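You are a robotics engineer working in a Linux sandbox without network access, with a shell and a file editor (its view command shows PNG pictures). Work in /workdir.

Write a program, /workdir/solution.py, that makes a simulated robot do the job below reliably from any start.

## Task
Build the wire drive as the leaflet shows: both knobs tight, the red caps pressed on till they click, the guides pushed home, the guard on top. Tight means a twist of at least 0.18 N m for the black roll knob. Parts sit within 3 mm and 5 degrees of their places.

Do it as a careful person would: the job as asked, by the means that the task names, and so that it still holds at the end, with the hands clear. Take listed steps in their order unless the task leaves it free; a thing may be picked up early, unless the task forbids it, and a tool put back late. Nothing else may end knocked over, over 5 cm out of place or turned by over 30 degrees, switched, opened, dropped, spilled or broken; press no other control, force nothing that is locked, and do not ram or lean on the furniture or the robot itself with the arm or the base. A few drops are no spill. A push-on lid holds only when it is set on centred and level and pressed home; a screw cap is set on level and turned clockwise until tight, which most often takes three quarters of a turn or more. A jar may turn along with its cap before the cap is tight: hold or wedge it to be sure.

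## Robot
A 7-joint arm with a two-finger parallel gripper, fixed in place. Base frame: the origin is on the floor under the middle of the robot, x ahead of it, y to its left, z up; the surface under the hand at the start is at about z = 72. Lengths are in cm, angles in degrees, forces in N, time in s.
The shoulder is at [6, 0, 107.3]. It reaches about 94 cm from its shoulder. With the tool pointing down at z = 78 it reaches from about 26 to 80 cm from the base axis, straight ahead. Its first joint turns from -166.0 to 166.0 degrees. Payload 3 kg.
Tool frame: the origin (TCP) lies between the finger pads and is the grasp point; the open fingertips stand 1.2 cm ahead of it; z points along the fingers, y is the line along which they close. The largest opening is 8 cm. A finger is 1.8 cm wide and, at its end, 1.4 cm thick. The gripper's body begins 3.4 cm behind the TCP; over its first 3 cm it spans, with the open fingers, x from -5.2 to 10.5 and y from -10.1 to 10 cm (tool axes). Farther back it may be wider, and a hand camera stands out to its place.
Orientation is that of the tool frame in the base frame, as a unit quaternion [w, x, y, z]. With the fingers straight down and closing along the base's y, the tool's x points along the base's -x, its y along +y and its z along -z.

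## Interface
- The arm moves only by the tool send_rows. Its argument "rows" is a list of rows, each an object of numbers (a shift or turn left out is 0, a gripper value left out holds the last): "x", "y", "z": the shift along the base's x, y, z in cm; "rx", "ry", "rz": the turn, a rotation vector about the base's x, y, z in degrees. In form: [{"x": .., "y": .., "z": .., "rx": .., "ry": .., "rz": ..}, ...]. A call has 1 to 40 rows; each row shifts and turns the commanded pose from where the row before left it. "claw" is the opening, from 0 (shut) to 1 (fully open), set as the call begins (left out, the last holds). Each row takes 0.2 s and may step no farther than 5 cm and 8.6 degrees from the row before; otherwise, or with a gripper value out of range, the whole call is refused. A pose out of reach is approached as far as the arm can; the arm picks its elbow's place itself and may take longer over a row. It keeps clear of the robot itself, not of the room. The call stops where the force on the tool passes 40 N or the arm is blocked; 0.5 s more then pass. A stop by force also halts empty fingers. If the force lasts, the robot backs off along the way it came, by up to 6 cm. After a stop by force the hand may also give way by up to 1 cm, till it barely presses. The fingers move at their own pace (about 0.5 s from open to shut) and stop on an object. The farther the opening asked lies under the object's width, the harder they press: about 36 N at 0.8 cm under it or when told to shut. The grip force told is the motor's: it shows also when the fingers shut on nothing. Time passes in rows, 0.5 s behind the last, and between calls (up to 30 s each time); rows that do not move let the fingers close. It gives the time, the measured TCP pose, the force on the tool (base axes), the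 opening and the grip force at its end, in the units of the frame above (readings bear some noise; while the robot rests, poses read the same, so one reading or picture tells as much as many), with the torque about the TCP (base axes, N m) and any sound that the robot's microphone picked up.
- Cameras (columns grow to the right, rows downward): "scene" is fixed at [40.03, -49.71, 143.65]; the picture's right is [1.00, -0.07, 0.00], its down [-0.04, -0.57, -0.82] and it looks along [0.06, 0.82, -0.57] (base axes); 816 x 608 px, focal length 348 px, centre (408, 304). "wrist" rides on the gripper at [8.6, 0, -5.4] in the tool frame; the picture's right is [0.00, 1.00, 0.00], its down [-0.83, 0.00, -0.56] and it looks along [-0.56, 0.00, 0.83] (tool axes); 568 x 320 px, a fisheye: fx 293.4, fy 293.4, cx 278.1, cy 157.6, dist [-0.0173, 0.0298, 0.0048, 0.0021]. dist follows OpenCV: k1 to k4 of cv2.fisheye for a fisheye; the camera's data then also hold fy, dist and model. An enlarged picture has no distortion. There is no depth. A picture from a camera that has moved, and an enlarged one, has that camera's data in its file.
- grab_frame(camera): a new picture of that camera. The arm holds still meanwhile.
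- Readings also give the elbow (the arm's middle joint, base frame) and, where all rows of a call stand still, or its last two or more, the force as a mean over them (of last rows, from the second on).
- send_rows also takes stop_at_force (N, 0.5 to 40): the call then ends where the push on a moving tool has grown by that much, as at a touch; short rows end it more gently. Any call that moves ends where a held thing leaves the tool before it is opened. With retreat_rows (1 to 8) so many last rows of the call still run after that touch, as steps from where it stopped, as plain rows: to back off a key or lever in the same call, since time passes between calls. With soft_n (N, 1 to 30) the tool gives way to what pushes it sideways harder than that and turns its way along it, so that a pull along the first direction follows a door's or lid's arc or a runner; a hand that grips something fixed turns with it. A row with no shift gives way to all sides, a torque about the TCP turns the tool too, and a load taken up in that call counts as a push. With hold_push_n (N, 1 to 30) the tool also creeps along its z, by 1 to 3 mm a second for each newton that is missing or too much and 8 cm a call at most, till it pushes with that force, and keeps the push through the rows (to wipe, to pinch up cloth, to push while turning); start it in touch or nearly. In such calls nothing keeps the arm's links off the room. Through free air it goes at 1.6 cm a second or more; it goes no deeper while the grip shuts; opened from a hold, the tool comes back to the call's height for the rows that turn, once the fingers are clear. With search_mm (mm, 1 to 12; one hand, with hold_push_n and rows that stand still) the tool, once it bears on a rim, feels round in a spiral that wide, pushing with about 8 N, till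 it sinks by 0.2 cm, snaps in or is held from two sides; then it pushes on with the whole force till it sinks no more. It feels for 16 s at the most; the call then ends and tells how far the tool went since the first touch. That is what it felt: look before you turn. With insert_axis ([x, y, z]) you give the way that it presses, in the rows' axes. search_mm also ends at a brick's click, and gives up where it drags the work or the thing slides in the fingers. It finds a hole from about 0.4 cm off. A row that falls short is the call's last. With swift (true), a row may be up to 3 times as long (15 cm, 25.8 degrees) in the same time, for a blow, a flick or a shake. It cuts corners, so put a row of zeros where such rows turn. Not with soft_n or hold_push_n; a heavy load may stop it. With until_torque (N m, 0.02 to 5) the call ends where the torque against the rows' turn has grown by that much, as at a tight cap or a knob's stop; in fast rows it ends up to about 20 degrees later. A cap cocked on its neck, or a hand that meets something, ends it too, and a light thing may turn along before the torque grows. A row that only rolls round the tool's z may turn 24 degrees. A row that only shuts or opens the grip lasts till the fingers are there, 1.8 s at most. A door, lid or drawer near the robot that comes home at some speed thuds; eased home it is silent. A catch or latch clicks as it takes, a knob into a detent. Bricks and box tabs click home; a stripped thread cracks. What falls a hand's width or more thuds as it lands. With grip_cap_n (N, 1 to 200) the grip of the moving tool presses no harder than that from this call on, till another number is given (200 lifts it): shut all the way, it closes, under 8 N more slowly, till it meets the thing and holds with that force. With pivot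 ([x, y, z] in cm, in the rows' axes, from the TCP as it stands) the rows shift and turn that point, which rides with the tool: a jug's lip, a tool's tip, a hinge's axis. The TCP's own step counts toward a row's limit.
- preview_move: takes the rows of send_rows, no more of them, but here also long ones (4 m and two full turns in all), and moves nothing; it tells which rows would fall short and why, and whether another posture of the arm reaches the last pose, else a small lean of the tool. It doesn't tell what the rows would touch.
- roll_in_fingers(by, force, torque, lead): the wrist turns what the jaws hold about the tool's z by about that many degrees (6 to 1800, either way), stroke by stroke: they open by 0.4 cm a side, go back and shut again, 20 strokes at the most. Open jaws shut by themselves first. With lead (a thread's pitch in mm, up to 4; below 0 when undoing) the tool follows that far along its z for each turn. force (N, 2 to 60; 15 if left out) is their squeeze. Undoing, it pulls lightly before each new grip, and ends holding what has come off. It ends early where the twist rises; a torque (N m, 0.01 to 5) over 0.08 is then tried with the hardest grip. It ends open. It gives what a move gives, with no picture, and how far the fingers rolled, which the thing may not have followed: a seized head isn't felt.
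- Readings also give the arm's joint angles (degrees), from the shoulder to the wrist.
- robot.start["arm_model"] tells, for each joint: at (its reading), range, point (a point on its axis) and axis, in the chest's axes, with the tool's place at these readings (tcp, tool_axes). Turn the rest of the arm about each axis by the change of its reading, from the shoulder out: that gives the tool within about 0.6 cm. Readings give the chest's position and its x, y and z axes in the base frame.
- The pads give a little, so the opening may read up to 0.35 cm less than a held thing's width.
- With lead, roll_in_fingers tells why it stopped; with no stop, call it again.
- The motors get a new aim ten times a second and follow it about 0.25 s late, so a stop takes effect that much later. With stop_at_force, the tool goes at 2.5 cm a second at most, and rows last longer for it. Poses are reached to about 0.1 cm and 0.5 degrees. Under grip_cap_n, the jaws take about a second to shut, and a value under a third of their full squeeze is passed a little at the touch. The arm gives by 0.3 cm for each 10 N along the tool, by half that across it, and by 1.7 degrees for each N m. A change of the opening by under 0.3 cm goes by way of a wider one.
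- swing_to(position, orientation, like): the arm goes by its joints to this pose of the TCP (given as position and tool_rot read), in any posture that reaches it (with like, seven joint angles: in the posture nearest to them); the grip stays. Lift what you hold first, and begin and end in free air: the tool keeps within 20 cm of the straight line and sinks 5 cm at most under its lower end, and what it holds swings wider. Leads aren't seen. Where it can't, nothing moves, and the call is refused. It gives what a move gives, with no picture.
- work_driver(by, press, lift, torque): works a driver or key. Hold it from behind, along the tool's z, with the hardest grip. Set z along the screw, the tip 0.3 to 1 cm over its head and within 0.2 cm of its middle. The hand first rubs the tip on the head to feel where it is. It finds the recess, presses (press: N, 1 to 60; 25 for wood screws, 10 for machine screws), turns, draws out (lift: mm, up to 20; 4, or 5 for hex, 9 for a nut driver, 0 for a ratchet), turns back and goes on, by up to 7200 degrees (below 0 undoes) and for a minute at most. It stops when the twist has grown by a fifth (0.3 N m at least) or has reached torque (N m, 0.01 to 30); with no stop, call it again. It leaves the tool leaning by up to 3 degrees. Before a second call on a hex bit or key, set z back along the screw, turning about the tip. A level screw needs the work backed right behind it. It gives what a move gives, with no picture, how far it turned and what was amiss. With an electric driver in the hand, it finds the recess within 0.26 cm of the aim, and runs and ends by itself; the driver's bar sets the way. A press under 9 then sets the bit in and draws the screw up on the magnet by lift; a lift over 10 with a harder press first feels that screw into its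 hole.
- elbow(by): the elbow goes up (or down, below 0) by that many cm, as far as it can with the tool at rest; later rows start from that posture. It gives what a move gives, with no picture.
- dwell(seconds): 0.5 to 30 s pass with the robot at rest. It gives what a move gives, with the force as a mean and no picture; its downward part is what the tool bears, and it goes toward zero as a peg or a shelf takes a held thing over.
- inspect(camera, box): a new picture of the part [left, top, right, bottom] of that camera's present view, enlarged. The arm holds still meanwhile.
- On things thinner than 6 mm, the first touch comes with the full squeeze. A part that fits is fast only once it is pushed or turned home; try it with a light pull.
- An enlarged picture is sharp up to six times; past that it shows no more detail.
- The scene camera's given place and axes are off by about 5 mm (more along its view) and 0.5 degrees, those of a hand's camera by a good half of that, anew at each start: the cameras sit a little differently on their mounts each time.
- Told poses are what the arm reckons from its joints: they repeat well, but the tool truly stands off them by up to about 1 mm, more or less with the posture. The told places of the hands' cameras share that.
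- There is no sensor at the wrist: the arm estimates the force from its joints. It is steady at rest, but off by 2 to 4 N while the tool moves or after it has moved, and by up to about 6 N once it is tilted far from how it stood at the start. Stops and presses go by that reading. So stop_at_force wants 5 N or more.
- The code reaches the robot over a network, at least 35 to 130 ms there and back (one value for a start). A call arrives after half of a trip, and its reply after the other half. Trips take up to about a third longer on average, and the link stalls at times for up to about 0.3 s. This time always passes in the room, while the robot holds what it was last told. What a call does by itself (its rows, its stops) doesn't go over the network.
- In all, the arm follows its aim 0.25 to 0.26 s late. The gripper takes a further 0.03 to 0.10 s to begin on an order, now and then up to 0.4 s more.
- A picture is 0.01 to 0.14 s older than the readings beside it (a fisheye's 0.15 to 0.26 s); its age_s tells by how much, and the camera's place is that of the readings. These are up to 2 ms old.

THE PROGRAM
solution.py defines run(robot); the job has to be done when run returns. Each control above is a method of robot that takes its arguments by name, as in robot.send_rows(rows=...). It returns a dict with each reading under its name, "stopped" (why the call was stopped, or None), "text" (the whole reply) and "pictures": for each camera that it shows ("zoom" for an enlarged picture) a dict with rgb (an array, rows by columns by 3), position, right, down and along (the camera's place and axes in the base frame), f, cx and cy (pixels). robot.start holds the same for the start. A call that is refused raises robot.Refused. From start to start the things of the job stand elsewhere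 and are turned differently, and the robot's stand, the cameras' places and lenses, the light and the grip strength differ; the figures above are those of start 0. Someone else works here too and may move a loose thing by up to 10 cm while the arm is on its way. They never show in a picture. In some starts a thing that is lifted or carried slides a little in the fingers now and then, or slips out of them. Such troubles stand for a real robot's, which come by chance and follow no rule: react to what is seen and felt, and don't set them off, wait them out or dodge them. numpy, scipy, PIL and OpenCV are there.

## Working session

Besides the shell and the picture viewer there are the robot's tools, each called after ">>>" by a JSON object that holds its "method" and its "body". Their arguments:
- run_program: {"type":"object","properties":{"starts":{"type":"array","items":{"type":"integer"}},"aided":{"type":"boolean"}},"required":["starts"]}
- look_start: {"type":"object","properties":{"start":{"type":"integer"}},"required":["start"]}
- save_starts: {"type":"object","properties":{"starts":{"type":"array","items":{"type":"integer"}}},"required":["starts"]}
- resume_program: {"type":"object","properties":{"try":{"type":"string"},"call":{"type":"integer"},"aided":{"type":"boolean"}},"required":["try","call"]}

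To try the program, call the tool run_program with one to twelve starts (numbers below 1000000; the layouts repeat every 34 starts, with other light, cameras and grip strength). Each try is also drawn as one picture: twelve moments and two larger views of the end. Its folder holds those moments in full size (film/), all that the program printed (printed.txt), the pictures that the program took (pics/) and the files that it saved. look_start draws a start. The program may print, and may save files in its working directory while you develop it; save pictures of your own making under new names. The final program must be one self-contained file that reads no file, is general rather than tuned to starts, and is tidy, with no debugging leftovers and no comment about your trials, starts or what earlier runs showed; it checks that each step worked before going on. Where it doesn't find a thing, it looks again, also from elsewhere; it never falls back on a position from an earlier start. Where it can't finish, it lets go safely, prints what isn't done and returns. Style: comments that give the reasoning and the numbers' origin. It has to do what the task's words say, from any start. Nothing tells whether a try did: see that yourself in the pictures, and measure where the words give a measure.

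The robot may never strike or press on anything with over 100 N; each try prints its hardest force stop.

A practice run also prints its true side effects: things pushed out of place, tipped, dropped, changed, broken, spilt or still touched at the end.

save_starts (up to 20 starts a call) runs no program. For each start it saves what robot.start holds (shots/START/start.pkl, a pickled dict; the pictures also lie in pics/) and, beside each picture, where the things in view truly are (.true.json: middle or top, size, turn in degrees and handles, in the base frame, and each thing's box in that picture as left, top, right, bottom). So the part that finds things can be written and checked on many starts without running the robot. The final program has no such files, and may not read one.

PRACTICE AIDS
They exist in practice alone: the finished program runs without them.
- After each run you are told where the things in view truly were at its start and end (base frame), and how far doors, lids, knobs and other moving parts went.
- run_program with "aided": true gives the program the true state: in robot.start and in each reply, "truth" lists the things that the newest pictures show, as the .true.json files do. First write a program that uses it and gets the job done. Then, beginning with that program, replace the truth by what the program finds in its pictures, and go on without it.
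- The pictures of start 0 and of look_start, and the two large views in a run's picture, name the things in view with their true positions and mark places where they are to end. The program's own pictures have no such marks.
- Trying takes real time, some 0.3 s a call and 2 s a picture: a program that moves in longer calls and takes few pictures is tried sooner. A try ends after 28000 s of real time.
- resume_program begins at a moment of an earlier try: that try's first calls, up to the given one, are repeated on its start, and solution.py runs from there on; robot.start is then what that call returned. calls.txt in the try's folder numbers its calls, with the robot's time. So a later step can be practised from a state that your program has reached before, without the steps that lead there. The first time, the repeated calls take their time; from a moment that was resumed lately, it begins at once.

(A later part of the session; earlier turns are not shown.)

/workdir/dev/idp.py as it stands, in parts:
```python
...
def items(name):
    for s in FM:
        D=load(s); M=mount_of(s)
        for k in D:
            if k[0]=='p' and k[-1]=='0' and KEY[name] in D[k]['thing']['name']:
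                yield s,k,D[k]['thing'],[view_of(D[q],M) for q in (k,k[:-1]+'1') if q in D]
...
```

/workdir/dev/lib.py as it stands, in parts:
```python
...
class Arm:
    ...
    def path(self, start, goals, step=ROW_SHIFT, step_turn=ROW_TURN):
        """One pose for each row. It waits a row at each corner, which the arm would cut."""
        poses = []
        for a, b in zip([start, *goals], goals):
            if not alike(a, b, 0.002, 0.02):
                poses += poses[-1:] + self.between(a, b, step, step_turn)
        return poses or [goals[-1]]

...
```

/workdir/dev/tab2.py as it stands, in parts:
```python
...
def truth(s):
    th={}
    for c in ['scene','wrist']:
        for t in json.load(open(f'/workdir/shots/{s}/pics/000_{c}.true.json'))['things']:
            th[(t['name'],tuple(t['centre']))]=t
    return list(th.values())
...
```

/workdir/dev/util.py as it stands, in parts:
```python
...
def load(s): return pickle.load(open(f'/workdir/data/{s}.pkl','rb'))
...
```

```bash
cd /workdir; cat src/80_assemble.py src/90_run.py dev/aid.py dev/off.py dev/ed.py dev/lg.sh dev/build.sh
```

```text
# ---------------------------------------------------------------------------
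# Fitting parts to the housing
# ---------------------------------------------------------------------------

ATTEMPTS = 14
HOPS = [(0, 0)] + [(r * x, r * y) for r in (0.08, 0.18) for x, y in ((1, 0), (-1, 0), (0, 1), (0, -1))]
PUSH = 13               # N; a cap clicks at 10
PITCH = 0.1             # of the knobs' thread
THREAD = 6 * 360        # degrees from the first touch to the seat
TIGHT = 0.18            # N m
CLUTCH = 28             # N of grip, under which the pads slip on a knob at about 0.27 N m
SCREW_HEIGHT = 4.55     # of the TCP over the plate: the pads on the knob's head, the fingers' backs clear of the pins


class Builder(Handler):
    def __init__(self, robot):
        super().__init__(robot)
        self.way_out = np.zeros(3)      # the shift that frees a part that is on its way in

    def line_up(self, place, gap, radius):
        """Measures housing and part in one picture. Gives the tool pose that has the part at its place in the housing."""
        view = self.arm.picture(self.arm.pose(self.hold.pose.p) - gap / 2 * (self.bench.housing * place).axis, radius)
        held, before = self.measure_hold(view), self.bench.housing
        if not self.measure_housing(view, narrow=radius < 8):
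            self.go(self.arm.aim.shifted(EZ * 6))
            self.find_housing()
        if not alike(before, self.bench.housing, 1.0, 3):
            raise Setback("the housing has moved")
        if held < 0.4:
            raise Setback("it does not sit in the fingers as it should")
        return self.bench.housing * place * self.hold.pose.inverse()

    def proud(self, seat):
        """How far the held part still stands out of its seat."""
        return (self.bench.housing * seat.pose).local(self.arm.pose(self.hold.pose.p))[2]

    def enter(self, seat, tool):
        """Slides the held part in as far as the tool pose has it. Where it is held up, it tries next to that."""
        arm, home = self.arm, self.bench.housing * seat.pose
        kind, goal = seat.kind, tool * self.hold.pose
        left = home.local(goal.p)[2]
        # A knob stops where its thread begins, a cap at its catch.
        enough = seat.rim - 0.28 if kind in (KNOB, CAP) else left + 0.35
        for hop in HOPS:
            rim = goal.shifted(home.R @ [*hop, seat.rim + 0.2 - left]) * self.hold.pose.inverse()
            self.approach(rim, force=10)
            arm.trim(rim, self.hold.pose(-EZ * kind.half_height), home.axis)
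            self.approach(arm.aim.shifted(home.axis * (max(left, 0.1) - self.proud(seat))), step=0.1 if kind is CAP else 0.2)
            if arm.reply["stopped"]:        # the push may have made it slide between the pads
                self.measure_hold(arm.picture(arm.pose(self.hold.pose.p), kind.reach + 1))
            if self.proud(seat) < enough:
                return
            arm.move(arm.aim.shifted(home.axis * 0.4))
        raise Setback("it does not go in")

    def twist(self, readings=12):
        """The mean torque against turning on slowly. Single readings scatter by 0.08 N m."""
        torques = []
        for _ in range(readings):
            self.arm.roll(-6)
            torques.append(self.arm.reply["moment"][2])
        return np.mean(torques)

    def screw(self, planner, seat):
        """Turns the knob down in strokes till the pads slip on it, as a clutch would. Gives the twist."""
        arm, width = self.arm, self.hold.width
        centre = arm.pose(self.hold.pose.p) * [1, 1, 0] + EZ * (self.bench.housing.p[2] + SCREW_HEIGHT)
        ahead, back = planner.sweep(Pose(centre, tool_axes(tool_yaw(arm.aim.R))))
        start = Pose(centre, tool_axes(tool_yaw(arm.aim.R) + back))
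        # The first stroke keeps the hand as it holds the knob, and presses a little for the thread to catch.
        first = [level(centre * [1, 1, 0] - EZ * angle / ahead * 0.1, angle) * arm.aim.shifted(-centre * [1, 1, 0])
                 for angle in np.linspace(0, ahead, int(-ahead / 7) + 2)[1:]]
        arm.follow(first)
        turned, stroke, free, tight = -ahead, back - ahead, None, []
        self.hold = None        # the stud has it now
        # The twist is felt early on, for the joint's own friction, and again once the knob can be down.
        while turned < 2 * THREAD and len(tight) < 2:
            arm.set_opening(width + 0.5)
            self.go(Pose(centre, tool_axes(tool_yaw(arm.aim.R))))
            arm.roll(stroke)
            self.go(start)
            if abs(arm.set_opening(0, grip_cap_n=CLUTCH) - width) > 0.3:
                break
            turned += stroke
            feel = free is None or turned > THREAD + 60
            arm.roll(feel * 72 - stroke, PITCH * stroke / 360 * (turned < THREAD))
            if free is None:
                free = self.twist()
            elif feel:
                twist = self.twist() - free
                tight = tight + [twist] if twist > 0.55 * TIGHT else []
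        arm.set_opening(width + 0.5, grip_cap_n=200)
        return np.mean(tight) if len(tight) == 2 else 0.0

    def install(self, planner, seat, plan):
        """Brings the held part into its seat and lets go of it there."""
        arm, kind = self.arm, seat.kind
        place = self.bench.housing.inverse() * plan.part
        out = plan.part.axis * (seat.run + 0.4)
        self.travel(planner, plan.tool.shifted(out + EZ * LOOK_HEIGHT))
        tool = self.line_up(place, 6, max(9, kind.reach + 1))
        if not alike(tool, plan.tool, 1.2, 6):
            raise Setback("it has shifted in the fingers")
        self.go(tool.shifted(out + EZ * 1.5))
        self.go(tool.shifted(out), step=0.75, settle=1)
        tool = self.line_up(place, 2, min(11, kind.reach + 3.5))
        self.way_out, arm.heard = out, ""
        self.enter(seat, tool)
        if kind in GUIDES:
            self.approach(arm.aim.shifted(-0.8 * plan.part.axis), force=PUSH, step=0.1)
        self.way_out = np.zeros(3)
        self.bench.loose.append(Part(kind, self.bench.housing * seat.pose))     # till it is seen to be home
        if kind is KNOB:
            twist = self.screw(planner, seat)
        else:
            self.release()
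        self.go(arm.aim.shifted(EZ * 2), step=1.0)
        self.go(arm.aim.shifted(EZ * 4), settle=1)
        loose = self.bench.loose.pop()
        pose, agreement = self.inspect_seat(seat)
        if kind is KNOB:
            home = twist > 0 and agreement > SURE and pose.p[2] < 0.25
        else:
            home = kind is not CAP and agreement > 0.6 and pose.p[2] < 0.15 and angle_between(pose.axis, EZ) < 3.5
            if not home:
                home = self.press(planner, seat)
                pose, agreement = self.inspect_seat(seat)
                home = home and agreement > 0.45 and pose.p[2] < 0.28
        if not home:
            loose.pose = self.bench.housing * seat.pose * pose
            self.bench.loose.append(loose)
            raise Setback("it is not home")
        self.bench.done.append(seat)

    def press(self, planner, seat):
        """Presses the part home with the fingertips. True if they felt it there, and a cap has clicked."""
        arm, axis = self.arm, (self.bench.housing * seat.pose).axis
        plan, opening = planner.pressing(seat, self.bench.housing)
        if not plan:
            return False
        clear = plan.tool.shifted(axis * (seat.run + 0.3))
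        self.travel(planner, clear.shifted(EZ * LOOK_HEIGHT), claw=opening / FULL_OPENING)
        self.approach(clear, step=1.0)
        for force in (PUSH, 1.5 * PUSH, 2 * PUSH):
            if self.approach(plan.tool.shifted(axis * 0.5), force) < 0.3:
                self.approach(plan.tool.shifted(-axis * 0.06 * force), force, step=0.1)
            proud = (arm.pose.p - plan.tool.p) @ axis
            home = abs(proud) < 0.22 and (seat.kind is not CAP or "snap" in arm.heard or force == 2 * PUSH)
            if home or proud < 0:
                break
        self.go(clear, step=1.0)
        self.go(clear.shifted(EZ * 4), settle=1, claw=0.6)
        return home

    def inspect_seat(self, seat):
        """The part's pose in its seat's frame as a picture shows it, and how well."""
        kind = seat.kind
        view = self.arm.picture((self.bench.housing * seat.pose).p, min(11, kind.reach + 3.5))
        self.measure_housing(view, narrow=True)
        home, screens = self.bench.housing * seat.pose, self.bench.drive
        lifts = np.outer(np.arange(-0.1, seat.run, 0.05), home.axis)
        starts = [spun(home, spin) for spin in ((0, 15, 30) if kind is KNOB else (0,))]
        starts += [start.shifted(lifts[rate_shifts(kind.shape, start, view, lifts, 0.04, screens).argmax()]) for start in starts]
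        spread = np.r_[0.04 + 0.2 * abs(home.axis), 2, 2, 3]
        pose, agreement = max((fit(kind.shape, start, [view], spread, [0.15, 0.1, 0.05, 0.04], screens) for start in starts),
                              key=lambda found: found[1])
        return home.inverse() * pose, agreement

    def recover(self):
        """Gets the hand up and out after a setback, and lets go of a part that it no longer holds properly."""
        arm = self.arm
        if self.hold and arm.opening > 0.2:
            arm.move(arm.aim.shifted(self.way_out), step=0.5, stop_at_force=15)
        self.way_out = np.zeros(3)
        arm.move(arm.aim.shifted(EZ * np.clip(PLATE_TOP + 11 - arm.aim.p[2], 0, 8)), step=1.5, stop_at_force=20)
        if self.hold and abs(arm.opening - self.hold.width) > 0.45:
            self.let_go()

    def attempt(self, seat):
        """Takes a part if the hand is empty, and fits it, or puts it down to be taken in a better way."""
        if self.setbacks:
            self.recover()
        if self.bench.housing is None:
            self.survey()
        if self.hold and self.setbacks % 3 == 2:
            self.let_go()
        if not self.hold:
            self.take(*self.choose(seat))
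        planner = self.planner()
        plan = planner.seating(self.hold, seat, self.bench.housing)
        if plan:
            self.install(planner, seat, plan)
        else:
            self.put_down(planner, seat)

    def build(self, seat):
        """True once the seat holds its part."""
        for _ in range(ATTEMPTS):
            try:
                self.attempt(seat)
                self.setbacks = 0
            except (Setback, self.arm.robot.Refused) as reason:
                print(f"{seat.kind.name}: {reason}; trying again")
                self.setbacks += 1
            if seat in self.bench.done:
                return True
        return False

    def retire(self):
        """Ends with nothing in the hand, and the hand clear of everything."""
        try:
            self.recover()
            if self.hold:
                self.let_go()
                self.recover()
            self.go(self.arm.aim.shifted(EZ * np.clip(PLATE_TOP + 20 - self.arm.aim.p[2], 0, 12)))
        except (Setback, self.arm.robot.Refused) as reason:
            print(f"could not get clear: {reason}")


def run(robot):
    builder = Builder(robot)
    builder.arm.calibrate()
    # Each step covers or crowds those before it, so the work ends at the first that fails.
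    for seat in SEATS:
        if not builder.build(seat):
            break
    builder.retire()
    left = [seat.kind.name for seat in SEATS if seat not in builder.bench.done]
    print("Not fitted: " + ", ".join(left) if left else "The wire drive is built.")


# ---- development only ----
import pickle,time
np.set_printoptions(suppress=True,precision=3,linewidth=170)
LOG=[]
def log(*a): print(f"[{LOG[0].arm.reply.get('t',0):6.1f}]",*a,flush=True)
def ps(P): return f"{P.p.round(3)} {turn_vector(P.R).round(1)}"
PICS=[]; STORED=[]
_pic=Arm.picture
def _picture(self,point,radius):
    v=_pic(self,point,radius); v.n=len(PICS)+len(STORED); PICS.append(v); v.marks=[]; v.opening=self.opening; v.tool=self.pose; v.t=self.reply.get('t',0)
    if len(PICS)>7: flush(PICS.pop(0))
    return v
Arm.picture=_picture
def flush(v):
    im=(255*(v.rgb/255.)**.75).astype(np.uint8).copy()
    for px,col in v.marks:
        for u in px: cv2.circle(im,tuple((u*16).astype(int).tolist()),12,col,-1,cv2.LINE_AA,4)
    cv2.imwrite(f'm{v.n:03d}.jpg',im[...,::-1])
    STORED.append(dict(jpg=cv2.imencode('.jpg',v.rgb,[cv2.IMWRITE_JPEG_QUALITY,97,cv2.IMWRITE_JPEG_SAMPLING_FACTOR,0x111111])[1],f=v.f,c=v.centre,cam=(v.camera.p,v.camera.R),tool=(v.tool.p,v.tool.R),opening=v.opening,t=v.t,note=getattr(v,'note',{})))
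def dump_pics():
    for v in PICS: flush(v)
    pickle.dump(STORED,open('views.pkl','wb'))
def mark(v,shape,pose,screens,col): v.marks.append((v.pixels(pose(shape.visible_edges(v,pose,screens)[:,:3])),col))
def note(v,**k): v.note={**getattr(v,'note',{}),**k}
def wrap_method(cls,name,after):
    old=getattr(cls,name)
    def new(self,*a,**k):
        t=time.process_time(); r=old(self,*a,**k); after(self,r,time.process_time()-t,*a,**k); return r
    setattr(cls,name,new)
def _mh(b,r,dt,view,*a,**k):
    H=b.bench.housing; log(f'  housing #{view.n} {r} a={LASTFIT[0]:.2f}',ps(H)); mark(view,HOUSING,H,b.bench.fitted+(b.hold.solid.placed(b.arm.pose) if b.hold else Solid()),(0,255,0)); note(view,housing=(H.p,H.R),done=len(b.bench.done))
wrap_method(Scout,'measure_housing',_mh)
def _mo(b,r,dt,view,*a,**k):
    h=b.hold
    if h is None: return
    log(f'  hold #{view.n} a={r:.2f} open {b.arm.opening}',h.pose.p.round(3),'axis',h.pose.axis.round(3),'spin',round(heading(h.pose.R[:,0]),1)); mark(view,h.kind.shape,b.arm.pose*h.pose,Solid(),(255,0,255)); note(view,hold=(h.kind.name,h.pose.p,h.pose.R))
wrap_method(Handler,'measure_hold',_mo)
def _fp(f,r,dt,*a,**k):
    log(f"  found #{getattr(f.view,'n','?')} {dt:.1f}s",[(p.kind.name.split()[0][:3]+p.kind.name.split()[-1],round(float(p.score),2),p.pose.p.round(2).tolist(),round(angle_between(p.pose.axis,EZ))) for p in r[:8]])
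    for p in r: mark(f.view,p.kind.shape,p.pose,Solid(),(0,255,255))
wrap_method(Finder,'parts',_fp)
def _call(a,r,dt,control,aim=None,**k):
    n=len(k.pop('rows',[])); extra=[l for l in r['text'].split('\n') if any(w in l.lower() for w in('heard','sound','click','crack','thud','stop','rolled','felt','sank','went','short'))]
    if r['stopped'] or extra or VERBOSE: log(f'   {control} n={n}',k,'->',a.pose.p.round(3),'err',None if aim is None else (a.pose.p-aim.p).round(3),'F',a.force.round(1),'M',r['moment'],'op',a.opening,'|',[e[:110] for e in extra] or r['stopped'])
wrap_method(Arm,'call',_call)
VERBOSE=False
import io,os
def save_ck(b,name):
    G=globals(); ids={id(v):k for k,v in G.items() if isinstance(v,(Kind,Shape,type)) and getattr(v,'__module__',__name__)==__name__}
    class P(pickle.Pickler):
        def persistent_id(s,o):
            if isinstance(o,Seat): return ('s',SEATS.index(o))
            if o is b.arm.robot: return ('r',0)
            if id(o) in ids: return ('g',ids[id(o)])
    keep=b.arm.reply; b.arm.reply={'t':keep['t']}; b.arm.lens.known_slopes={}
    P(open(f'ck_{name}.pkl','wb')).dump(b); b.arm.reply=keep
def load_ck(robot,f):
    class U(pickle.Unpickler):
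        def persistent_load(s,i): return SEATS[i[1]] if i[0]=='s' else robot if i[0]=='r' else globals()[i[1]]
    b=U(open(f,'rb')).load(); b.arm.read(robot.start); return b
def _is(b,r,dt,seat):
    v=PICS[-1]; mark(v,seat.kind.shape,b.bench.housing*seat.pose*r[0],Solid(),(255,0,255)); log(f'  seated #{v.n} a={r[1]:.2f}',ps(r[0]))
wrap_method(Builder,'inspect_seat',_is)
wrap_method(Builder,'proud',lambda b,r,dt,seat:log('  proud',round(r,2),'F',b.arm.force.round(1)))
wrap_method(Builder,'twist',lambda b,r,dt:log('  twist',round(r,3),'grip',b.arm.reply['finger_force'],b.arm.pose.p))
wrap_method(Builder,'screw',lambda b,r,dt,*a:log('  screwed',round(r,3)))
wrap_method(Planner,'sweep',lambda b,r,dt,*a:log('  sweep',r))

LASTFIT=[0]
_fit=fit
def fit(*a,**k):
    r=_fit(*a,**k); LASTFIT[0]=r[1]; return r
_fs=find_shape
def find_shape(shape,around,reach,yaws,views,*a,**k):
    t=time.process_time(); r=_fs(shape,around,reach,yaws,views,*a,**k); name=[n for n,v in globals().items() if v is shape] or ['GUARD' if shape is GUARD.shape else 'DRIVE']
    log(f'  shape {name[0]} a={r[1]:.2f}',ps(r[0]),round(time.process_time()-t,1),'s')
    for v in views:
        if hasattr(v,'marks'): mark(v,shape,r[0],Solid(),(0,255,0))
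    return r
def _sv(b,r,dt):
    log('  survey',round(dt),'s white',b.white,[(p.kind.name.split()[0][:3]+p.kind.name.split()[-1],round(float(p.score),2),p.pose.p.round(1).tolist()) for k in LOOSE_KINDS+[GUARD] for p in b.bench.likeliest(k)[:b.bench.wanted(k)+1]]); SURVEYS.append(0); save_ck(b,f'survey{len(SURVEYS)}')
wrap_method(Scout,'survey',_sv)
wrap_method(Handler,'choose',lambda b,r,dt,seat:log('  plan',round(r[2].cost,2),r[2].tool.p,'yaw',round(tool_yaw(r[2].tool.R)),'lean',round(angle_between(r[2].tool.axis,-EZ)),r[2].hold.pose.p,'askew',round(angle_between(r[2].hold.pose.axis,-EZ)),f'{dt:.1f}s'))
wrap_method(Handler,'put_down',lambda b,r,dt,*a:log('  put down',b.bench.loose[-1].pose.p))
wrap_method(Builder,'press',lambda b,r,dt,*a:log('  pressed',r,b.arm.heard))
wrap_method(Handler,'take',lambda b,r,dt,*a:(log('  grip',b.arm.reply['finger_force']),save_ck(b,f'{len(b.bench.done)}_{b.arm.reply["t"]:.0f}h')))
_att=Builder.attempt
def _attempt(b,seat):
    if sum(n==len(b.bench.done) for n,_ in SETBACKS)>=MAXSET: raise KeyError("too many setbacks")
    log('===',len(b.bench.done),seat.kind.name,'(held)' if b.hold else ''); save_ck(b,f'{len(b.bench.done)}_{b.arm.reply["t"]:.0f}'); return _att(b,seat)
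Builder.attempt=_attempt
_inst=Builder.install
def _install(b,pl,seat,plan):
    log('  seating',round(plan.cost,2),'yaw',round(wrap(tool_yaw(plan.tool.R)-b.bench.housing.yaw)),'drop',round((b.bench.housing*seat.pose).local(plan.part.p)[2],2)); return _inst(b,pl,seat,plan)
Builder.install=_install
_init=Builder.__init__
def _init2(b,robot): _init(b,robot); LOG.append(b)
Builder.__init__=_init2
wrap_method(Arm,'calibrate',lambda a,r,dt:log('calib',round(r,2),a.lens.eye))
_run=run; CK=None
def run(robot):
    import traceback
    try:
        if CK:
            b=load_ck(robot,CK); LOG.append(b)
            for seat in SEATS[len(b.bench.done):NSEATS]:
                if not b.build(seat): break
            b.retire()
        else: _run(robot)
    except Exception: log('CRASH',traceback.format_exc())
    finally:
        dump_pics(); print('\n'*3+' '*2600); print('END',len(LOG[0].bench.done),'done;',SETBACKS)
SURVEYS=[]; MAXSET=5; NSEATS=14; SETBACKS=[]
_si=Setback.__init__
def _si2(e,*a): Exception.__init__(e,*a); log('SETBACK',*a); SETBACKS.append((len(LOG[0].bench.done),a[0][:30]))
Setback.__init__=_si2
import sys,pickle,time,glob,re; sys.path.insert(0,'/workdir/dev')
import lib
from lib import *
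np.set_printoptions(suppress=True,precision=3,linewidth=170)
class FakeRobot:
    class Refused(Exception): pass
def ck(run,name):
    f=f'/workdir/runs/{run}/ck_{name}.pkl'
    if '*' in f: f=sorted(glob.glob(f),key=lambda s:int(re.findall(r'_(\d+)h?\.pkl',s)[0]))[0]
    class U(pickle.Unpickler):
        def persistent_load(s,i): return SEATS[i[1]] if i[0]=='s' else FakeRobot if i[0]=='r' else getattr(lib,i[1])
    return U(open(f,'rb')).load()
_V={}
def view(run,n):
    if run not in _V: _V.clear(); _V[run]=pickle.load(open(f'/workdir/runs/{run}/views.pkl','rb'))
    d=_V[run][n]; R=d['cam'][1]
    v=View(dict(rgb=cv2.imdecode(d['jpg'],1),f=d['f'],cx=d['c'][0],cy=d['c'][1],right=R[:,0],down=R[:,1],along=R[:,2],position=d['cam'][0])); v.tool=Pose(*d['tool'])
    v.opening=d['opening']; v.note=d['note']; v.t=d['t']; v.hand=(fingers(v.opening)+Solid(PALM.pieces[:1])).placed(v.tool); return v
def pp(parts): return [(p.kind.name.split()[0][:3]+p.kind.name.split()[-1],round(float(p.score),2),p.pose.p.round(2).tolist(),round(angle_between(p.pose.axis,EZ))) for p in parts]
def ps(P): return f"{P.p.round(3)} {turn_vector(P.R).round(1)}"
def draw(v,items=(),scale=1,gamma=.75):
    im=(255*(v.rgb/255.)**gamma).astype(np.uint8).copy()
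    if scale!=1: im=cv2.resize(im,None,fx=scale,fy=scale,interpolation=cv2.INTER_CUBIC)
    for shape,pose in items:
        for u in v.pixels(pose(shape.visible_edges(v,pose,Solid())[:,:3])): cv2.circle(im,tuple((((u+.5)*scale-.5)*16).astype(int).tolist()),12,(0,255,255),-1,cv2.LINE_AA,4)
    return im
def show(ims,cols=3,size=500,name='g'):
    ims=[cv2.resize(i if i.ndim==3 else np.repeat(np.uint8(255*np.clip(i,0,1))[...,None],3,2),(size,size),interpolation=cv2.INTER_AREA) for i in ims]
    ims+=[0*ims[0]]*(-len(ims)%cols)
    cv2.imwrite(f'/workdir/v/{name}.jpg',np.vstack([np.hstack(ims[i:i+cols]) for i in range(0,len(ims),cols)])[...,::-1])
def relief_image(b,pl,centre,half=25,marks=()):
    g=grid(np.arange(half,-half,-.1),np.arange(half,-half,-.1)); pts=np.c_[g+centre[:2],0*g[:,0]]
    h=-pl.relief.headroom(pts[:,None],0.1)[0].reshape(20*half,-1)-TABLE
    im=cv2.applyColorMap(np.uint8(np.clip(h/12,0,1)**.6*255),cv2.COLORMAP_TURBO)[...,::-1].copy()
    for p in marks:
        for q in np.atleast_2d(p): cv2.circle(im,(int((centre[1]+half-q[1])*10),int((centre[0]+half-q[0])*10)),1,(255,255,255),-1)
    return im
def sub(f,a,b):
    f='/workdir/'+f; s=open(f).read(); assert s.count(a)==1,(f,s.count(a),a); open(f,'w').write(s.replace(a,b))
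def cut(f,a,z,b):
    """replace from a up to (not including) z"""
    f='/workdir/'+f; s=open(f).read(); i=s.index(a); j=s.index(z,i+1) if z else len(s); open(f,'w').write(s[:i]+b+s[j:])
#!/bin/bash
# lg.sh run start from-pattern nlines [width]  (plain moves are left out unless ALL=1)
f=/workdir/runs/$1_start$2/printed.txt
awk -v p="$3" 'index($0,p){f=1} f' $f | sed -e 's/  */ /g' -e "s/'//g" -e 's/\[ /[/g' -e 's/ \]/]/g' -e 's/stops so far: [0-9]*, the hardest at [0-9]* N,* *//' -e 's/np.float64//g' -e 's/: the force on the tool changed.*//' -e 's/ M \[[^]]*\]//' -e 's/send_rows //' | grep -v '| \[\]$' | grep -v "trying again" | head -$4 | cut -c1-${5:-200}
#!/bin/bash
cd /workdir; cat src/*.py "$@" > solution.py; cat src/*.py > dev/lib.py; python3 -c "import ast;ast.parse(open('solution.py').read())"
```

```bash
cd /workdir; grep -n "===\|SETBACK" runs/021_start68/printed.txt | cut -c1-110 | tail -32; sed -n 765,800p runs/021_start68/printed.txt | sed -e 's/  */ /g' | cut -c1-260
```

```text
2:[   0.0] === 0 brass guide block 
29:[  76.4] === 1 brass thrust washer 
44:[ 101.6] === 2 brass thrust washer 
63:[ 137.8] === 3 blue drive roll 
65:[ 141.0] SETBACK the hand did not get there
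67:[ 141.0] === 3 blue drive roll 
73:[ 149.5] SETBACK the hand did not get there
75:[ 149.5] === 3 blue drive roll 
81:[ 158.8] SETBACK the hand did not get there
83:[ 158.8] === 3 blue drive roll 
105:[ 182.5] SETBACK the housing has moved
107:[ 182.5] === 3 blue drive roll (held)
129:[ 199.4] === 4 blue drive roll 
163:[ 229.0] === 5 black roll knob 
294:[ 385.0] === 6 black roll knob 
483:[ 596.3] === 7 black pressure roll 
517:[ 627.3] === 8 black pressure roll 
561:[ 666.4] === 9 red axle cap 
604:[ 706.0] === 10 red axle cap 
713:[ 786.8] SETBACK it does not go in
715:[ 786.8] === 10 red axle cap (held)
725:[ 799.9] === 10 red axle cap 
765:[ 837.8] === 11 white inlet guide 
775:[ 849.5] SETBACK the fingers missed it
777:[ 849.5] === 11 white inlet guide 
788:[ 863.8] SETBACK the fingers missed it
790:[ 863.8] === 11 white inlet guide 
831:[ 907.1] === 12 brass outlet guide 
876:[ 948.7] === 13 amber guard 
[ 837.8] === 11 white inlet guide 
[ 840.5] send_rows n=8 {'claw': 1.0} -> [40.06 49.87 84.13] err [-0.005 0.068 0.034] F [ 3.3 -0.9 1.7] M [0.15, 0.18, 0.13] op 7.98 | ['stops so far: 3, the hardest at 45 N']
[ 840.5] found #97 0.2s [('whiguide', 0.84, [40.03, 51.85, 73.95], 90)]
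[ 840.5] plan 2.42 [38.726 53.163 74.765] yaw -225 lean 15 [ 1.574 -0. 1.268] askew 75 0.5s
[ 843.9] send_rows n=11 {'claw': np.float64(0.3)} -> [38.82 53.18 79.82] err [0.094 0.017 0.055] F [ 2.8 -1.7 1.6] M [0.21, 0.14, 0.1] op 2.37 | ['stops so far: 3, the hardest at 45 N']
[ 843.9] found #98 0.1s [('whiguide', 0.74, [39.99, 51.8, 73.95], 90)]
[ 844.9] send_rows n=1 {} -> [38.8 53.09 78.62] err [ 0.106 -0.026 0.056] F [ 0.9 -2. 0.8] M [0.29, 0.05, 0.2] op 2.37 | ['stops so far: 3, the hardest at 45 N']
[ 847.1] send_rows n=8 {'stop_at_force': 8} -> [38.74 53.08 74.73] err [ 0.046 -0.036 -0.034] F [ 1.6 -2. 2.2] M [0.33, 0.1, 0.24] op 2.37 | ['stops so far: 3, the hardest at 45 N']
[ 848.1] send_rows n=1 {'claw': 0.0} -> [38.75 53.08 74.76] err [ 0.047 -0.029 0.003] F [ 1.5 -1.5 2.1] M [0.31, 0.04, 0.11] op 2.1 | ['stops so far: 3, the hardest at 45 N']
[ 849.5] send_rows n=1 {'claw': 0.3} -> [38.75 53.08 74.76] err [ 0.037 -0.023 0.002] F [ 1.1 -1.1 1.4] M [0.3, -0.01, 0.05] op 2.38 | ['stops so far: 3, the hardest at 45 N']
[ 849.5] SETBACK the fingers missed it
white inlet guide: the fingers missed it; trying again
[ 849.5] === 11 white inlet guide 
[ 853.2] send_rows n=6 {'stop_at_force': 20} -> [38.83 53.06 82.76] err [ 0.11 -0.038 0.002] F [ 2.1 -1.9 1. ] M [0.12, 0.13, -0.05] op 2.38 | ['stops so far: 3, the hardest at 45 N']
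[ 855.2] send_rows n=6 {'claw': 1.0} -> [40.46 50.18 84.12] err [ 0.067 -0.006 0.026] F [ 1.5 -0.4 0.6] M [0.03, 0.06, 0.07] op 8.0 | ['stops so far: 3, the hardest at 45 N']
[ 855.2] found #99 0.9s [('whiguide', 0.78, [39.99, 51.81, 73.95], 90)]
[ 855.2] plan 2.43 [38.698 53.124 74.765] yaw -226 lean 15 [ 1.574 -0.001 1.268] askew 75 1.2s
[ 858.2] send_rows n=6 {'claw': np.float64(0.3)} -> [38.73 53.19 79.76] err [ 0.032 0.066 -0.005] F [ 2.9 -0.7 1.2] M [0.13, 0.12, 0.12] op 2.35 | ['stops so far: 3, the hardest at 45 N']
[ 858.2] found #100 0.1s [('whiguide', 0.74, [39.97, 51.8, 73.95], 90)]
[ 859.3] send_rows n=1 {} -> [38.7 53.12 78.53] err [ 0.029 0.008 -0.037] F [1.6 0.9 0.7] M [-0.04, 0.12, 0.12] op 2.35 | ['stops so far: 3, the hardest at 45 N']
[ 861.5] send_rows n=8 {'stop_at_force': 8} -> [38.67 53.16 74.78] err [-0.001 0.048 0.013] F [ 1. -1.1 1.6] M [0.18, -0.05, 0.22] op 2.35 | ['stops so far: 3, the hardest at 45 N']
[ 862.5] send_rows n=1 {'claw': 0.0} -> [38.68 53.15 74.78] err [0.01 0.029 0.01 ] F [ 1.3 -1.1 1.5] M [0.21, -0.01, 0.22] op 2.1 | ['stops so far: 3, the hardest at 45 N']
[ 863.8] send_rows n=1 {'claw': 0.3} -> [38.68 53.15 74.78] err [0.008 0.023 0.008] F [ 1.5 -0.8 1.5] M [0.16, 0.03, 0.17] op 2.38 | ['stops so far: 3, the hardest at 45 N']
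[ 863.8] SETBACK the fingers missed it
white inlet guide: the fingers missed it; trying again
[ 863.8] === 11 white inlet guide 
[ 867.6] send_rows n=6 {'stop_at_force': 20} -> [38.72 53.12 82.77] err [ 0.046 -0.012 -0.003] F [0.1 0.8 0.7] M [0.0, -0.1, -0.01] op 2.38 | ['stops so far: 3, the hardest at 45 N']
[ 871.5] send_rows n=16 {'claw': 1.0} -> [38.42 51.12 84.14] err [ 0.001 -0.034 0.044] F [ 1.7 -1.1 0.7] M [0.13, 0.1, 0.04] op 8.0 | ['stops so far: 3, the hardest at 45 N']
[ 871.5] found #101 0.3s [('whiguide', 0.76, [40.01, 51.78, 73.95], 90)]
[ 871.5] plan 2.42 [38.707 53.097 74.769] yaw -225 lean 15 [1.574 0. 1.268] askew 75 0.6s
[ 876.0] send_rows n=16 {'claw': np.float64(0.3)} -> [38.67 53.12 79.77] err [-0.037 0.023 0.001] F [ 1.5 -1.5 1.5] M [0.31, -0.06, 0.04] op 2.38 | ['stops so far: 3, the hardest at 45 N']
[ 876.0] found #102 0.3s [('whiguide', 0.75, [39.96, 51.79, 73.95], 90)]
[ 877.2] send_rows n=1 {} -> [38.7 53.15 78.54] err [ 0.03 0.042 -0.025] F [ 3.2 -0.5 2.5] M [0.15, 0.21, 0.12] op 2.38 | ['stops so far: 3, the hardest at 45 N']
[ 879.5] send_rows n=8 {'stop_at_force': 8} -> [38.67 53.17 74.81] err [0. 0.062 0.045] F [ 2.4 -0.6 2.4] M [0.19, 0.21, 0.14] op 2.38 | ['stops so far: 3, the hardest at 45 N']
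[ 880.5] send_rows n=1 {'claw': 0.0} -> [38.67 53.17 74.86] err [0. 0.05 0.086] F [ 1.7 -0.5 3.1] M [0.22, 0.11, 0.22] op 1.38 | ['stops so far: 3, the hardest at 45 N']
[ 881.5] send_rows n=2 {} -> [38.67 53.14 76.81] err [0.004 0.01 0.036] F [ 1.2 -1.2 -0.2] M [0.22, 0.01, 0.08] op 1.38 | ['stops so far: 3, the hardest at 45 N']
```

```bash
cd /workdir; cat dev/hops.py dev/holds.py; python3 dev/hops.py 021; cat runs/021_start86/calls.txt | wc -l; tail -3 runs/021_start86/calls.txt | cut -c1-200; cat runs/021_start86/calls.txt | awk '{print $2,$3,$4,$5}' | head -5; ls runs/021_start86 | grep -v "^m[0-9]\|^ck_"
```

```text
import re,glob,sys,collections
D=collections.defaultdict(list)
for f in sorted(sum([glob.glob(f'/workdir/runs/{r}_*/printed.txt') for r in sys.argv[1:]],[])):
    kind=None;n=0; txt=open(f).read()
    for blk in txt.split('===')[1:]:
        kind=' '.join(blk.split('\n')[0].split()[1:4]).replace(' (held)','')
        P=re.findall(r'proud (\S+) F \[([^\]]*)\]',blk)
        if P:
            F=[float(x) for x in P[-1][1].split()]
            D[kind].append(f"{len(P)//2}{'x' if 'not go in' in blk else ''}{'P' if 'pressed' in blk and 'cap' not in kind else ''}{'!' if 'not home' in blk else ''}")
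for k,v in D.items(): print(f'{k:22s}',' '.join(v))
import re,glob,sys,numpy as np,collections
np.set_printoptions(suppress=True,precision=2,linewidth=170)
D=collections.defaultdict(list)
for f in sorted(sum([glob.glob(f'/workdir/runs/{r}_*/printed.txt') for r in sys.argv[1:]],[])):
    kind=None; plan=None
    for l in open(f):
        if '===' in l: kind=' '.join(l.split('===')[1].split()[1:4]).replace(' (held)',''); plan=None
        elif ' plan ' in l: plan=np.array(re.findall(r'\[([^\]]*)\] askew',l)[0].split(),float); ask=int(l.split('askew')[1].split()[0])
        elif ' hold #' in l and plan is not None:
            p=np.array(re.findall(r'open \S+ \[([^\]]*)\]',l)[0].split(),float); a=float(l.split('a=')[1].split()[0])
            D[kind].append(np.r_[p-plan,a,ask,float(l.split('open')[1].split()[0])]); plan=None
for k,v in D.items():
    v=np.array(v); print(f'{k:22s}',len(v),'mean',v.mean(0)[:4],'sd',v.std(0)[:4],'open',v[:,5].min(),v[:,5].max())
brass guide block      1 1 9x 5 3 1
brass thrust washer    1 2 1 1 1 4 1 1 1
blue drive roll        1 1 2 1 1 1 5 1
black roll knob        1 1 3 3 3 2 1 1
black pressure roll    1 2 1 1 1 1 1 1
red axle cap           1 9x 1 1 1 1 1 1
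white inlet guide      1P 9x 9x 1P 2
brass outlet guide     2 1
amber guard            1x 1
668
666 878.9 s inspect
667 879.9 s send_rows
668 880.9 s send_rows
0.1 s inspect 
0.3 s grab_frame 
0.4 s grab_frame 
3.6 s send_rows 
3.7 s inspect 
calls.txt
film
film.png
pics
printed.txt
solution.py
views.pkl
```

```bash
cd /workdir; dev/lg.sh 021 68 "=== 13 amber" 40 190 | grep -v "send_rows\|n=[0-9]* {} ->" | head -30; echo; dev/lg.sh 021 86 "=== 13 amber" 40 190 | head -30; cat dev/tab2.py | head -60
```

```text
[948.7] === 13 amber guard 
[950.7] shape GUARD a=0.86 [73.466 15.607 75.289] [0.9 0.3 -45.4] 1.2 s
[950.7] plan 0.28 [73.466 15.594 76.069] yaw -265 lean 1 [-0. -0. 0.78] askew 0 1.6s
[955.1] shape GUARD a=0.84 [73.596 15.755 75.212] [0.4 -0. -45.8] 0.1 s
[961.5] hold #117 a=0.76 open 2.1 [0.028 -0.004 0.751] axis [-0.005 -0.004 -1.] spin -40.0
[961.5] grip 23.0
[961.5] seating 0.14 yaw 140 drop 0.0
[964.6] hold #118 a=0.79 open 2.1 [0.041 0.018 0.739] axis [-0.004 -0.003 -1.] spin -40.0
[964.6] housing #118 True a=0.96 [55.23 24.191 78.12] [-0.2 0. -8.3]
[966.9] hold #119 a=0.81 open 2.1 [0.039 0.009 0.751] axis [-0.003 -0.003 -1.] spin -40.0
[966.9] housing #119 True a=0.96 [55.215 24.184 78.13] [-0.2 0. -8.3]
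[971.4] proud 1.21 F [1.7 -0.5 1.5]
[973.2] proud 0.15 F [0.3 0.1 0.6]
[976.5] housing #120 True a=0.80 [55.251 24.172 78.13] [-0.2 0. -8.3]
[976.5] seated #120 a=0.83 [-0.036 -0.003 0.034] [0.4 0.2 -0.]
The wire drive is built.



 
END 14 done; [(3, the hand did not get there), (3, the hand did not get there), (3, the hand did not get there), (3, the housing has moved), (10, it does not go in), (11, the fingers missed 

[850.9] === 13 amber guard 
[853.7] shape GUARD a=0.86 [75.323 18.121 75.128] [0.4 -1.4 125.8] 1.3 s
[853.7] plan 0.12 [75.32 18.105 75.907] yaw 76 lean 1 [0. -0. 0.78] askew 0 1.7s
[857.7] shape GUARD a=0.88 [75.571 18.214 75.125] [-0. 0.2 125.5] 0.1 s
[864.2] hold #118 a=0.78 open 2.08 [-0.113 -0.009 0.799] axis [0.002 -0.003 -1.] spin 129.8
[864.2] grip 35.7
[864.2] seating 0.03 yaw 130 drop 0.0
[867.1] hold #119 a=0.78 open 2.08 [-0.112 -0.012 0.797] axis [0.002 -0.003 -1.] spin 129.8
[867.1] housing #119 True a=0.84 [51.034 27.636 78.147] [-0.3 0.1 -44.3]
[869.6] hold #120 a=0.75 open 2.08 [-0.099 -0.013 0.763] axis [0.004 -0.009 -1.] spin 129.9
[869.6] housing #120 True a=0.81 [51.028 27.647 78.179] [-0.3 0.1 -44.2]
[874.0] proud 1.16 F [1.9 0.5 -2.5]
[875.8] proud 0.09 F [-0.5 1.8 -1.4]
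[878.8] housing #121 True a=0.79 [51.026 27.652 78.179] [-0.3 0.1 -44.2]
[878.8] seated #121 a=0.85 [-0.005 -0.003 -0.02] [0.1 0. 0.3]
The wire drive is built.



 
END 14 done; [(7, it slipped in the fingers), (7, it is no longer there)]
import json, numpy as np, pickle
def truth(s):
    th={}
    for c in ['scene','wrist']:
        for t in json.load(open(f'/workdir/shots/{s}/pics/000_{c}.true.json'))['things']:
            th[(t['name'],tuple(t['centre']))]=t
    return list(th.values())
if __name__=='__main__':
  for s in range(34):
    th=truth(s)
    odd=[(t['name'].split()[0][:3]+t['name'].split()[-1],t['tilt'],t['centre'][2]) for t in th if t['tilt']!=0 and 'let guide' not in t['name']]
    parts=[t for t in th if not any(k in t['name'] for k in ['board','shirt','housing','guard'])]
    P=np.array([t['centre'][:2] for t in parts]); d=np.linalg.norm(P[:,None]-P[None],axis=2)+np.eye(len(P))*99
    i,j=np.unravel_index(d.argmin(),d.shape)
    print(s,len(parts),odd,'| closest',round(d.min(),1),parts[i]['name'],'/',parts[j]['name'])
```

```bash
cd /workdir; dev/lg.sh 021 77 "=== 9 red" 75 170 
```

```text
[684.8] === 9 red axle cap 
[688.3] found #80 1.7s [(redcap, 0.75, [61.93, 13.64, 72.63], 0), (redcap, 0.72, [61.01, 18.05, 72.63], 0)]
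[688.3] plan 1.44 [61.014 18.022 73.457] yaw 90 lean 5 [0.039 0. 0.828] askew 5 2.2s
[693.2] found #81 0.6s [(redcap, 0.77, [61.03, 18.23, 72.63], 0), (redcap, 0.43, [61.95, 13.85, 72.82], 12)]
[699.6] hold #82 a=0.88 open 1.73 [0.189 0.006 0.773] axis [-0.091 0.013 -0.996] spin -90.1
[699.6] grip 28.6
[699.6] seating 0.53 yaw 40 drop 0.0
[701.9] hold #83 a=0.90 open 1.73 [0.159 -0.002 0.806] axis [-0.094 0.014 -0.996] spin -90.1
[701.9] housing #83 True a=0.87 [68.414 30.476 78.087] [-0.3 0.1 35.6]
[704.3] hold #84 a=0.93 open 1.73 [0.168 0.002 0.794] axis [-0.093 0.014 -0.996] spin -90.1
[704.3] housing #84 True a=0.65 [68.459 30.464 78.087] [-0.3 0.1 35.7]
[705.3] proud 1.11 F [2. 0.5 -0.3]
[708.0] proud 0.2 F [0.5 -2.5 3.]
[709.4] n=1 {claw: 0.26875} -> [64.51 30.17 81.39] err [-0.034 -0.056 0.1] F [2.1 0.5 -0.2] op 2.11 | [heard: snap]
[711.4] housing #85 True a=0.58 [68.479 30.43 78.087] [-0.3 0.1 35.5]
[711.4] seated #85 a=0.76 [-0.022 -0.017 0.194] [-0.7 0.9 -0.]
[719.0] n=13 {stop_at_force: 13} -> [64.61 30.14 82.48] err [0.078 0.021 0.992] F [0.1 0.7 1.1] op 0.0 | [stopped in row 12
[720.8] pressed True snap
[720.8] housing #86 True a=0.58 [68.456 30.473 78.087] [-0.3 0.1 35.5]
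[720.8] seated #86 a=0.79 [-0.025 -0.014 0.206] [-0.8 0.7 -0.]
[720.8] === 10 red axle cap 
[723.9] found #87 1.8s [(redcap, 0.71, [61.99, 13.75, 72.63], 0)]
[723.9] plan 0.83 [61.986 13.748 73.458] yaw 60 lean 0 [-0. 0. 0.83] askew 0 2.3s
[728.0] found #88 0.1s [(redcap, 0.74, [61.95, 13.73, 72.63], 0)]
[734.0] hold #89 a=0.86 open 1.7 [0.014 0.004 0.775] axis [-0.009 0.001 -1.] spin -120.0
[734.0] grip 28.0
[734.0] seating 0.32 yaw 40 drop 0.0
[737.2] hold #90 a=0.90 open 1.7 [-0.01 -0.003 0.798] axis [-0.009 0.002 -1.] spin -120.0
[737.2] housing #90 True a=0.83 [68.524 30.379 78.082] [-0.3 0.1 35.6]
[739.5] hold #91 a=0.89 open 1.7 [-0.001 0.001 0.787] axis [-0.009 0.001 -1.] spin -120.0
[739.5] housing #91 True a=0.77 [68.468 30.49 78.082] [-0.3 0.1 35.6]
[740.5] proud 1.04 F [1.9 0.6 0.3]
[743.1] proud 0.26 F [0.5 -1.9 0.9]
[746.0] housing #92 True a=0.57 [68.528 30.421 78.082] [-0.3 0.1 35.9]
[746.0] seated #92 a=0.68 [-0.036 -0.009 0.191] [-1.1 0.3 0.]
[753.9] n=13 {stop_at_force: 13} -> [70.11 34.07 82.32] err [0.019 -0.002 0.859] F [1.3 1.4 2.8] op 0.0 | [heard: snap, stopped in row 13
[755.8] pressed True snap
[755.8] housing #93 True a=0.54 [68.618 30.529 78.082] [-0.3 0.1 36.1]
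[755.8] seated #93 a=0.64 [-0.031 0.005 0.071] [-0.3 -1.3 0.]
[755.8] === 11 white inlet guide 
[758.3] found #94 0.2s [(whiguide, 0.75, [55.15, 57.66, 73.95], 90)]
[758.3] plan 5.14 [53.865 58.937 74.92] yaw -45 lean 10 [-1.619 0. 1.275] askew 80 0.6s
[762.0] found #95 0.1s [(whiguide, 0.76, [55.36, 57.58, 73.94], 90)]
[768.0] hold #96 a=0.68 open 1.38 [-1.616 -0.005 1.149] axis [0.983 0.002 -0.185] spin 0.0
[768.0] grip 28.2
[768.0] seating 1.77 yaw 0 drop 0.0
[771.9] hold #97 a=0.73 open 1.38 [-1.552 -0.007 1.221] axis [0.867 0.02 -0.498] spin 0.4
[771.9] housing #97 True a=0.84 [68.428 30.523 78.104] [-0.3 0.1 36.1]
[771.9] SETBACK it has shifted in the fingers
[771.9] === 11 white inlet guide (held)
[775.2] seating 1.5 yaw 1 drop 0.0
[776.7] hold #98 a=0.70 open 1.38 [-1.554 -0.013 1.235] axis [0.866 0.024 -0.5] spin 0.4
[776.7] housing #98 True a=0.77 [68.415 30.529 78.003] [-0.3 0.1 36.]
[778.9] hold #99 a=0.72 open 1.38 [-1.534 -0.018 1.223] axis [0.859 0.037 -0.51] spin 0.5
[778.9] housing #99 True a=0.52 [68.549 30.564 78.003] [-0.3 0.1 35.8]
[783.1] proud 2.21 F [-4.5 -4.4 -1.5]
[784.4] n=11 {stop_at_force: 8} -> [59.35 23.93 79.53] err [-1.825 -1.307 0.095] F [1.1 1.5 1.] op 1.38 | [stopped in row 4
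[784.4] hold #100 a=0.67 open 1.38 [-1.558 -0.01 1.202] axis [0.86 0.028 -0.509] spin 0.5
[784.4] proud 2.15 F [1.1 1.5 1.]
[789.3] proud 1.9 F [1.1 0.5 0.9]
[790.5] n=9 {stop_at_force: 8} -> [59.67 24. 79.35] err [-1.401 -1.03 0.039] F [1.2 0.7 1.3] op 1.38 | [stopped in row 3
[790.5] hold #101 a=0.67 open 1.38 [-1.597 -0.022 1.195] axis [0.862 0.035 -0.506] spin 0.4
[790.5] proud 1.82 F [1.2 0.7 1.3]
[793.7] proud 1.86 F [1.6 0.2 1.3]
[795.0] n=9 {stop_at_force: 8} -> [59.64 24.11 79.13] err [-1.331 -0.975 -0.056] F [1.3 0.2 1.9] op 1.38 | [stopped in row 4
[795.0] hold #102 a=0.66 open 1.38 [-1.577 -0.041 1.141] axis [0.862 0.047 -0.505] spin 0.4
[795.0] proud 1.83 F [1.3 0.2 1.9]
[799.8] proud 1.87 F [0.4 0.1 1.3]
[801.0] n=9 {stop_at_force: 8} -> [59.63 24.18 79.2] err [-1.364 -0.974 0.029] F [-0.6 -0.3 1.9] op 1.38 | [stopped in row 3
[801.0] hold #103 a=0.67 open 1.38 [-1.558 -0.044 1.125] axis [0.862 0.049 -0.504] spin 0.4
[801.0] proud 1.82 F [-0.6 -0.3 1.9]
[805.7] proud 1.83 F [0.5 0.1 0.1]
[806.9] n=9 {stop_at_force: 8} -> [59.75 24.07 79.24] err [-1.341 -0.973 0.007] F [0.6 0.2 0.3] op 1.38 | [stopped in row 3
[806.9] hold #104 a=0.67 open 1.38 [-1.564 -0.045 1.095] axis [0.863 0.05 -0.503] spin 0.4
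[806.9] proud 1.8 F [0.6 0.2 0.3]
```

```bash
cd /workdir; cat dev/t6.py; python3 - <<'E'
import sys; sys.path.insert(0,'dev')
from tab2 import truth
for t in truth(9): print({k:v for k,v in t.items() if k not in('box',)})
import pickle
T=pickle.load(open('data/tables.pkl','rb')); print(type(T), T[9] if not isinstance(T,dict) else T[9])
E
```

```text
import sys,pickle,time,json; from lib import *
exec(open('/workdir/dev/aid.py').read())
from tab2 import truth
class R: pass
for s in map(int,sys.argv[1:]):
    r=R(); r.start=pickle.load(open(f'/workdir/shots/{s}/start.pkl','rb')); b=Builder(r); LOG[:]=[b]; truth_bench(b,truth(s)); B=b.bench
    for seat in SEATS:
        part=B.likeliest(seat.kind)[0]; t=time.time(); pl=b.planner(part); t1=time.time(); g=pl.pick(part,seat,B.housing); t2=time.time()
        if g:
            p=pl.seating(g.hold,seat,B.housing); pl.route(g.tool,np.zeros((0,3)))
            print(f'{seat.kind.name:22} {g.cost:5.1f} hold',g.hold.pose.p.round(2),'askew',round(angle_between(g.hold.pose.axis,-EZ)),*(('seat',round(p.cost,1),'yaw',round(wrap(tool_yaw(p.tool.R)-B.housing.yaw)),'drop',round(p.part.p[2]-(B.housing*seat.pose).p[2],2)) if p else ()),f'{t1-t:.1f} {t2-t1:.1f} {time.time()-t2:.1f}')
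        else: print(seat.kind.name,'none')
        B.loose.remove(part); B.done.append(seat)
{'name': 'wire drive housing', 'centre': [66.9, 32.8, 78.1], 'size': [17.0, 17.8, 12.2], 'yaw': 37.0, 'tilt': 0, 'foot_top_z': [72.0, 84.2]}
{'name': 'brass thrust washer', 'centre': [40.8, 43.8, 74.2], 'size': [2.8, 2.8, 0.4], 'yaw': -45.0, 'tilt': 0, 'foot_top_z': [74.0, 74.4]}
{'name': 'blue drive roll', 'centre': [61.1, 66.1, 72.6], 'size': [4.0, 3.9, 1.2], 'yaw': 84.0, 'tilt': 0, 'foot_top_z': [72.0, 73.2]}
{'name': 'black pressure roll', 'centre': [79.2, 3.2, 73.8], 'size': [4.0, 4.0, 1.2], 'yaw': -47.0, 'tilt': 0, 'foot_top_z': [73.2, 74.4]}
{'name': 'brass thrust washer', 'centre': [46.7, 37.9, 74.2], 'size': [2.8, 2.8, 0.4], 'yaw': -45.0, 'tilt': 0, 'foot_top_z': [74.0, 74.4]}
{'name': 'blue drive roll', 'centre': [52.8, 46.8, 73.8], 'size': [4.0, 3.9, 1.2], 'yaw': -172.0, 'tilt': 0, 'foot_top_z': [73.2, 74.4]}
{'name': 'black pressure roll', 'centre': [67.1, 9.4, 72.6], 'size': [4.0, 4.0, 1.2], 'yaw': 33.0, 'tilt': 0, 'foot_top_z': [72.0, 73.2]}
{'name': 'white inlet guide', 'centre': [55.4, 57.7, 73.9], 'size': [1.5, 1.5, 4.3], 'yaw': 44.0, 'tilt': 90, 'foot_top_z': [73.1, 74.8]}
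{'name': 'brass outlet guide', 'centre': [80.9, 14.2, 73.9], 'size': [1.5, 1.5, 4.3], 'yaw': -132.0, 'tilt': 90, 'foot_top_z': [73.1, 74.8]}
{'name': 'brass guide block', 'centre': [49.2, 54.3, 75.1], 'size': [1.6, 1.0, 3.8], 'yaw': 92.0, 'tilt': 0, 'foot_top_z': [73.2, 77.0]}
{'name': 'amber guard', 'centre': [88.4, 22.2, 75.2], 'size': [16.4, 10.4, 2.4], 'yaw': -42.0, 'tilt': 0, 'foot_top_z': [74.0, 76.4]}
{'name': 'black roll knob', 'centre': [65.1, 58.6, 73.4], 'size': [2.6, 2.6, 2.8], 'yaw': 79.0, 'tilt': 0, 'foot_top_z': [72.0, 74.8]}
{'name': 'red axle cap', 'centre': [62.1, 13.7, 72.7], 'size': [1.8, 1.8, 1.4], 'yaw': 100.0, 'tilt': 0, 'foot_top_z': [72.0, 73.3]}
{'name': 'black roll knob', 'centre': [46.1, 31.2, 73.4], 'size': [2.6, 2.6, 2.8], 'yaw': 164.0, 'tilt': 0, 'foot_top_z': [72.0, 74.8]}
{'name': 'red axle cap', 'centre': [61.2, 18.2, 72.7], 'size': [1.8, 1.8, 1.4], 'yaw': 4.0, 'tilt': 0, 'foot_top_z': [72.0, 73.3]}
{'name': 'roll board', 'centre': [50.9, 47.9, 73.3], 'size': [17.0, 27.0, 2.6], 'yaw': -45.0, 'tilt': 0, 'foot_top_z': [72.0, 74.6]}
<class 'dict'> (array([67., 33., 72.]), array([[ 0.70710678,  0.70710678,  0.        ],
       [-0.70710678,  0.70710678,  0.        ],
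       [ 0.        ,  0.        ,  1.        ]]))
```

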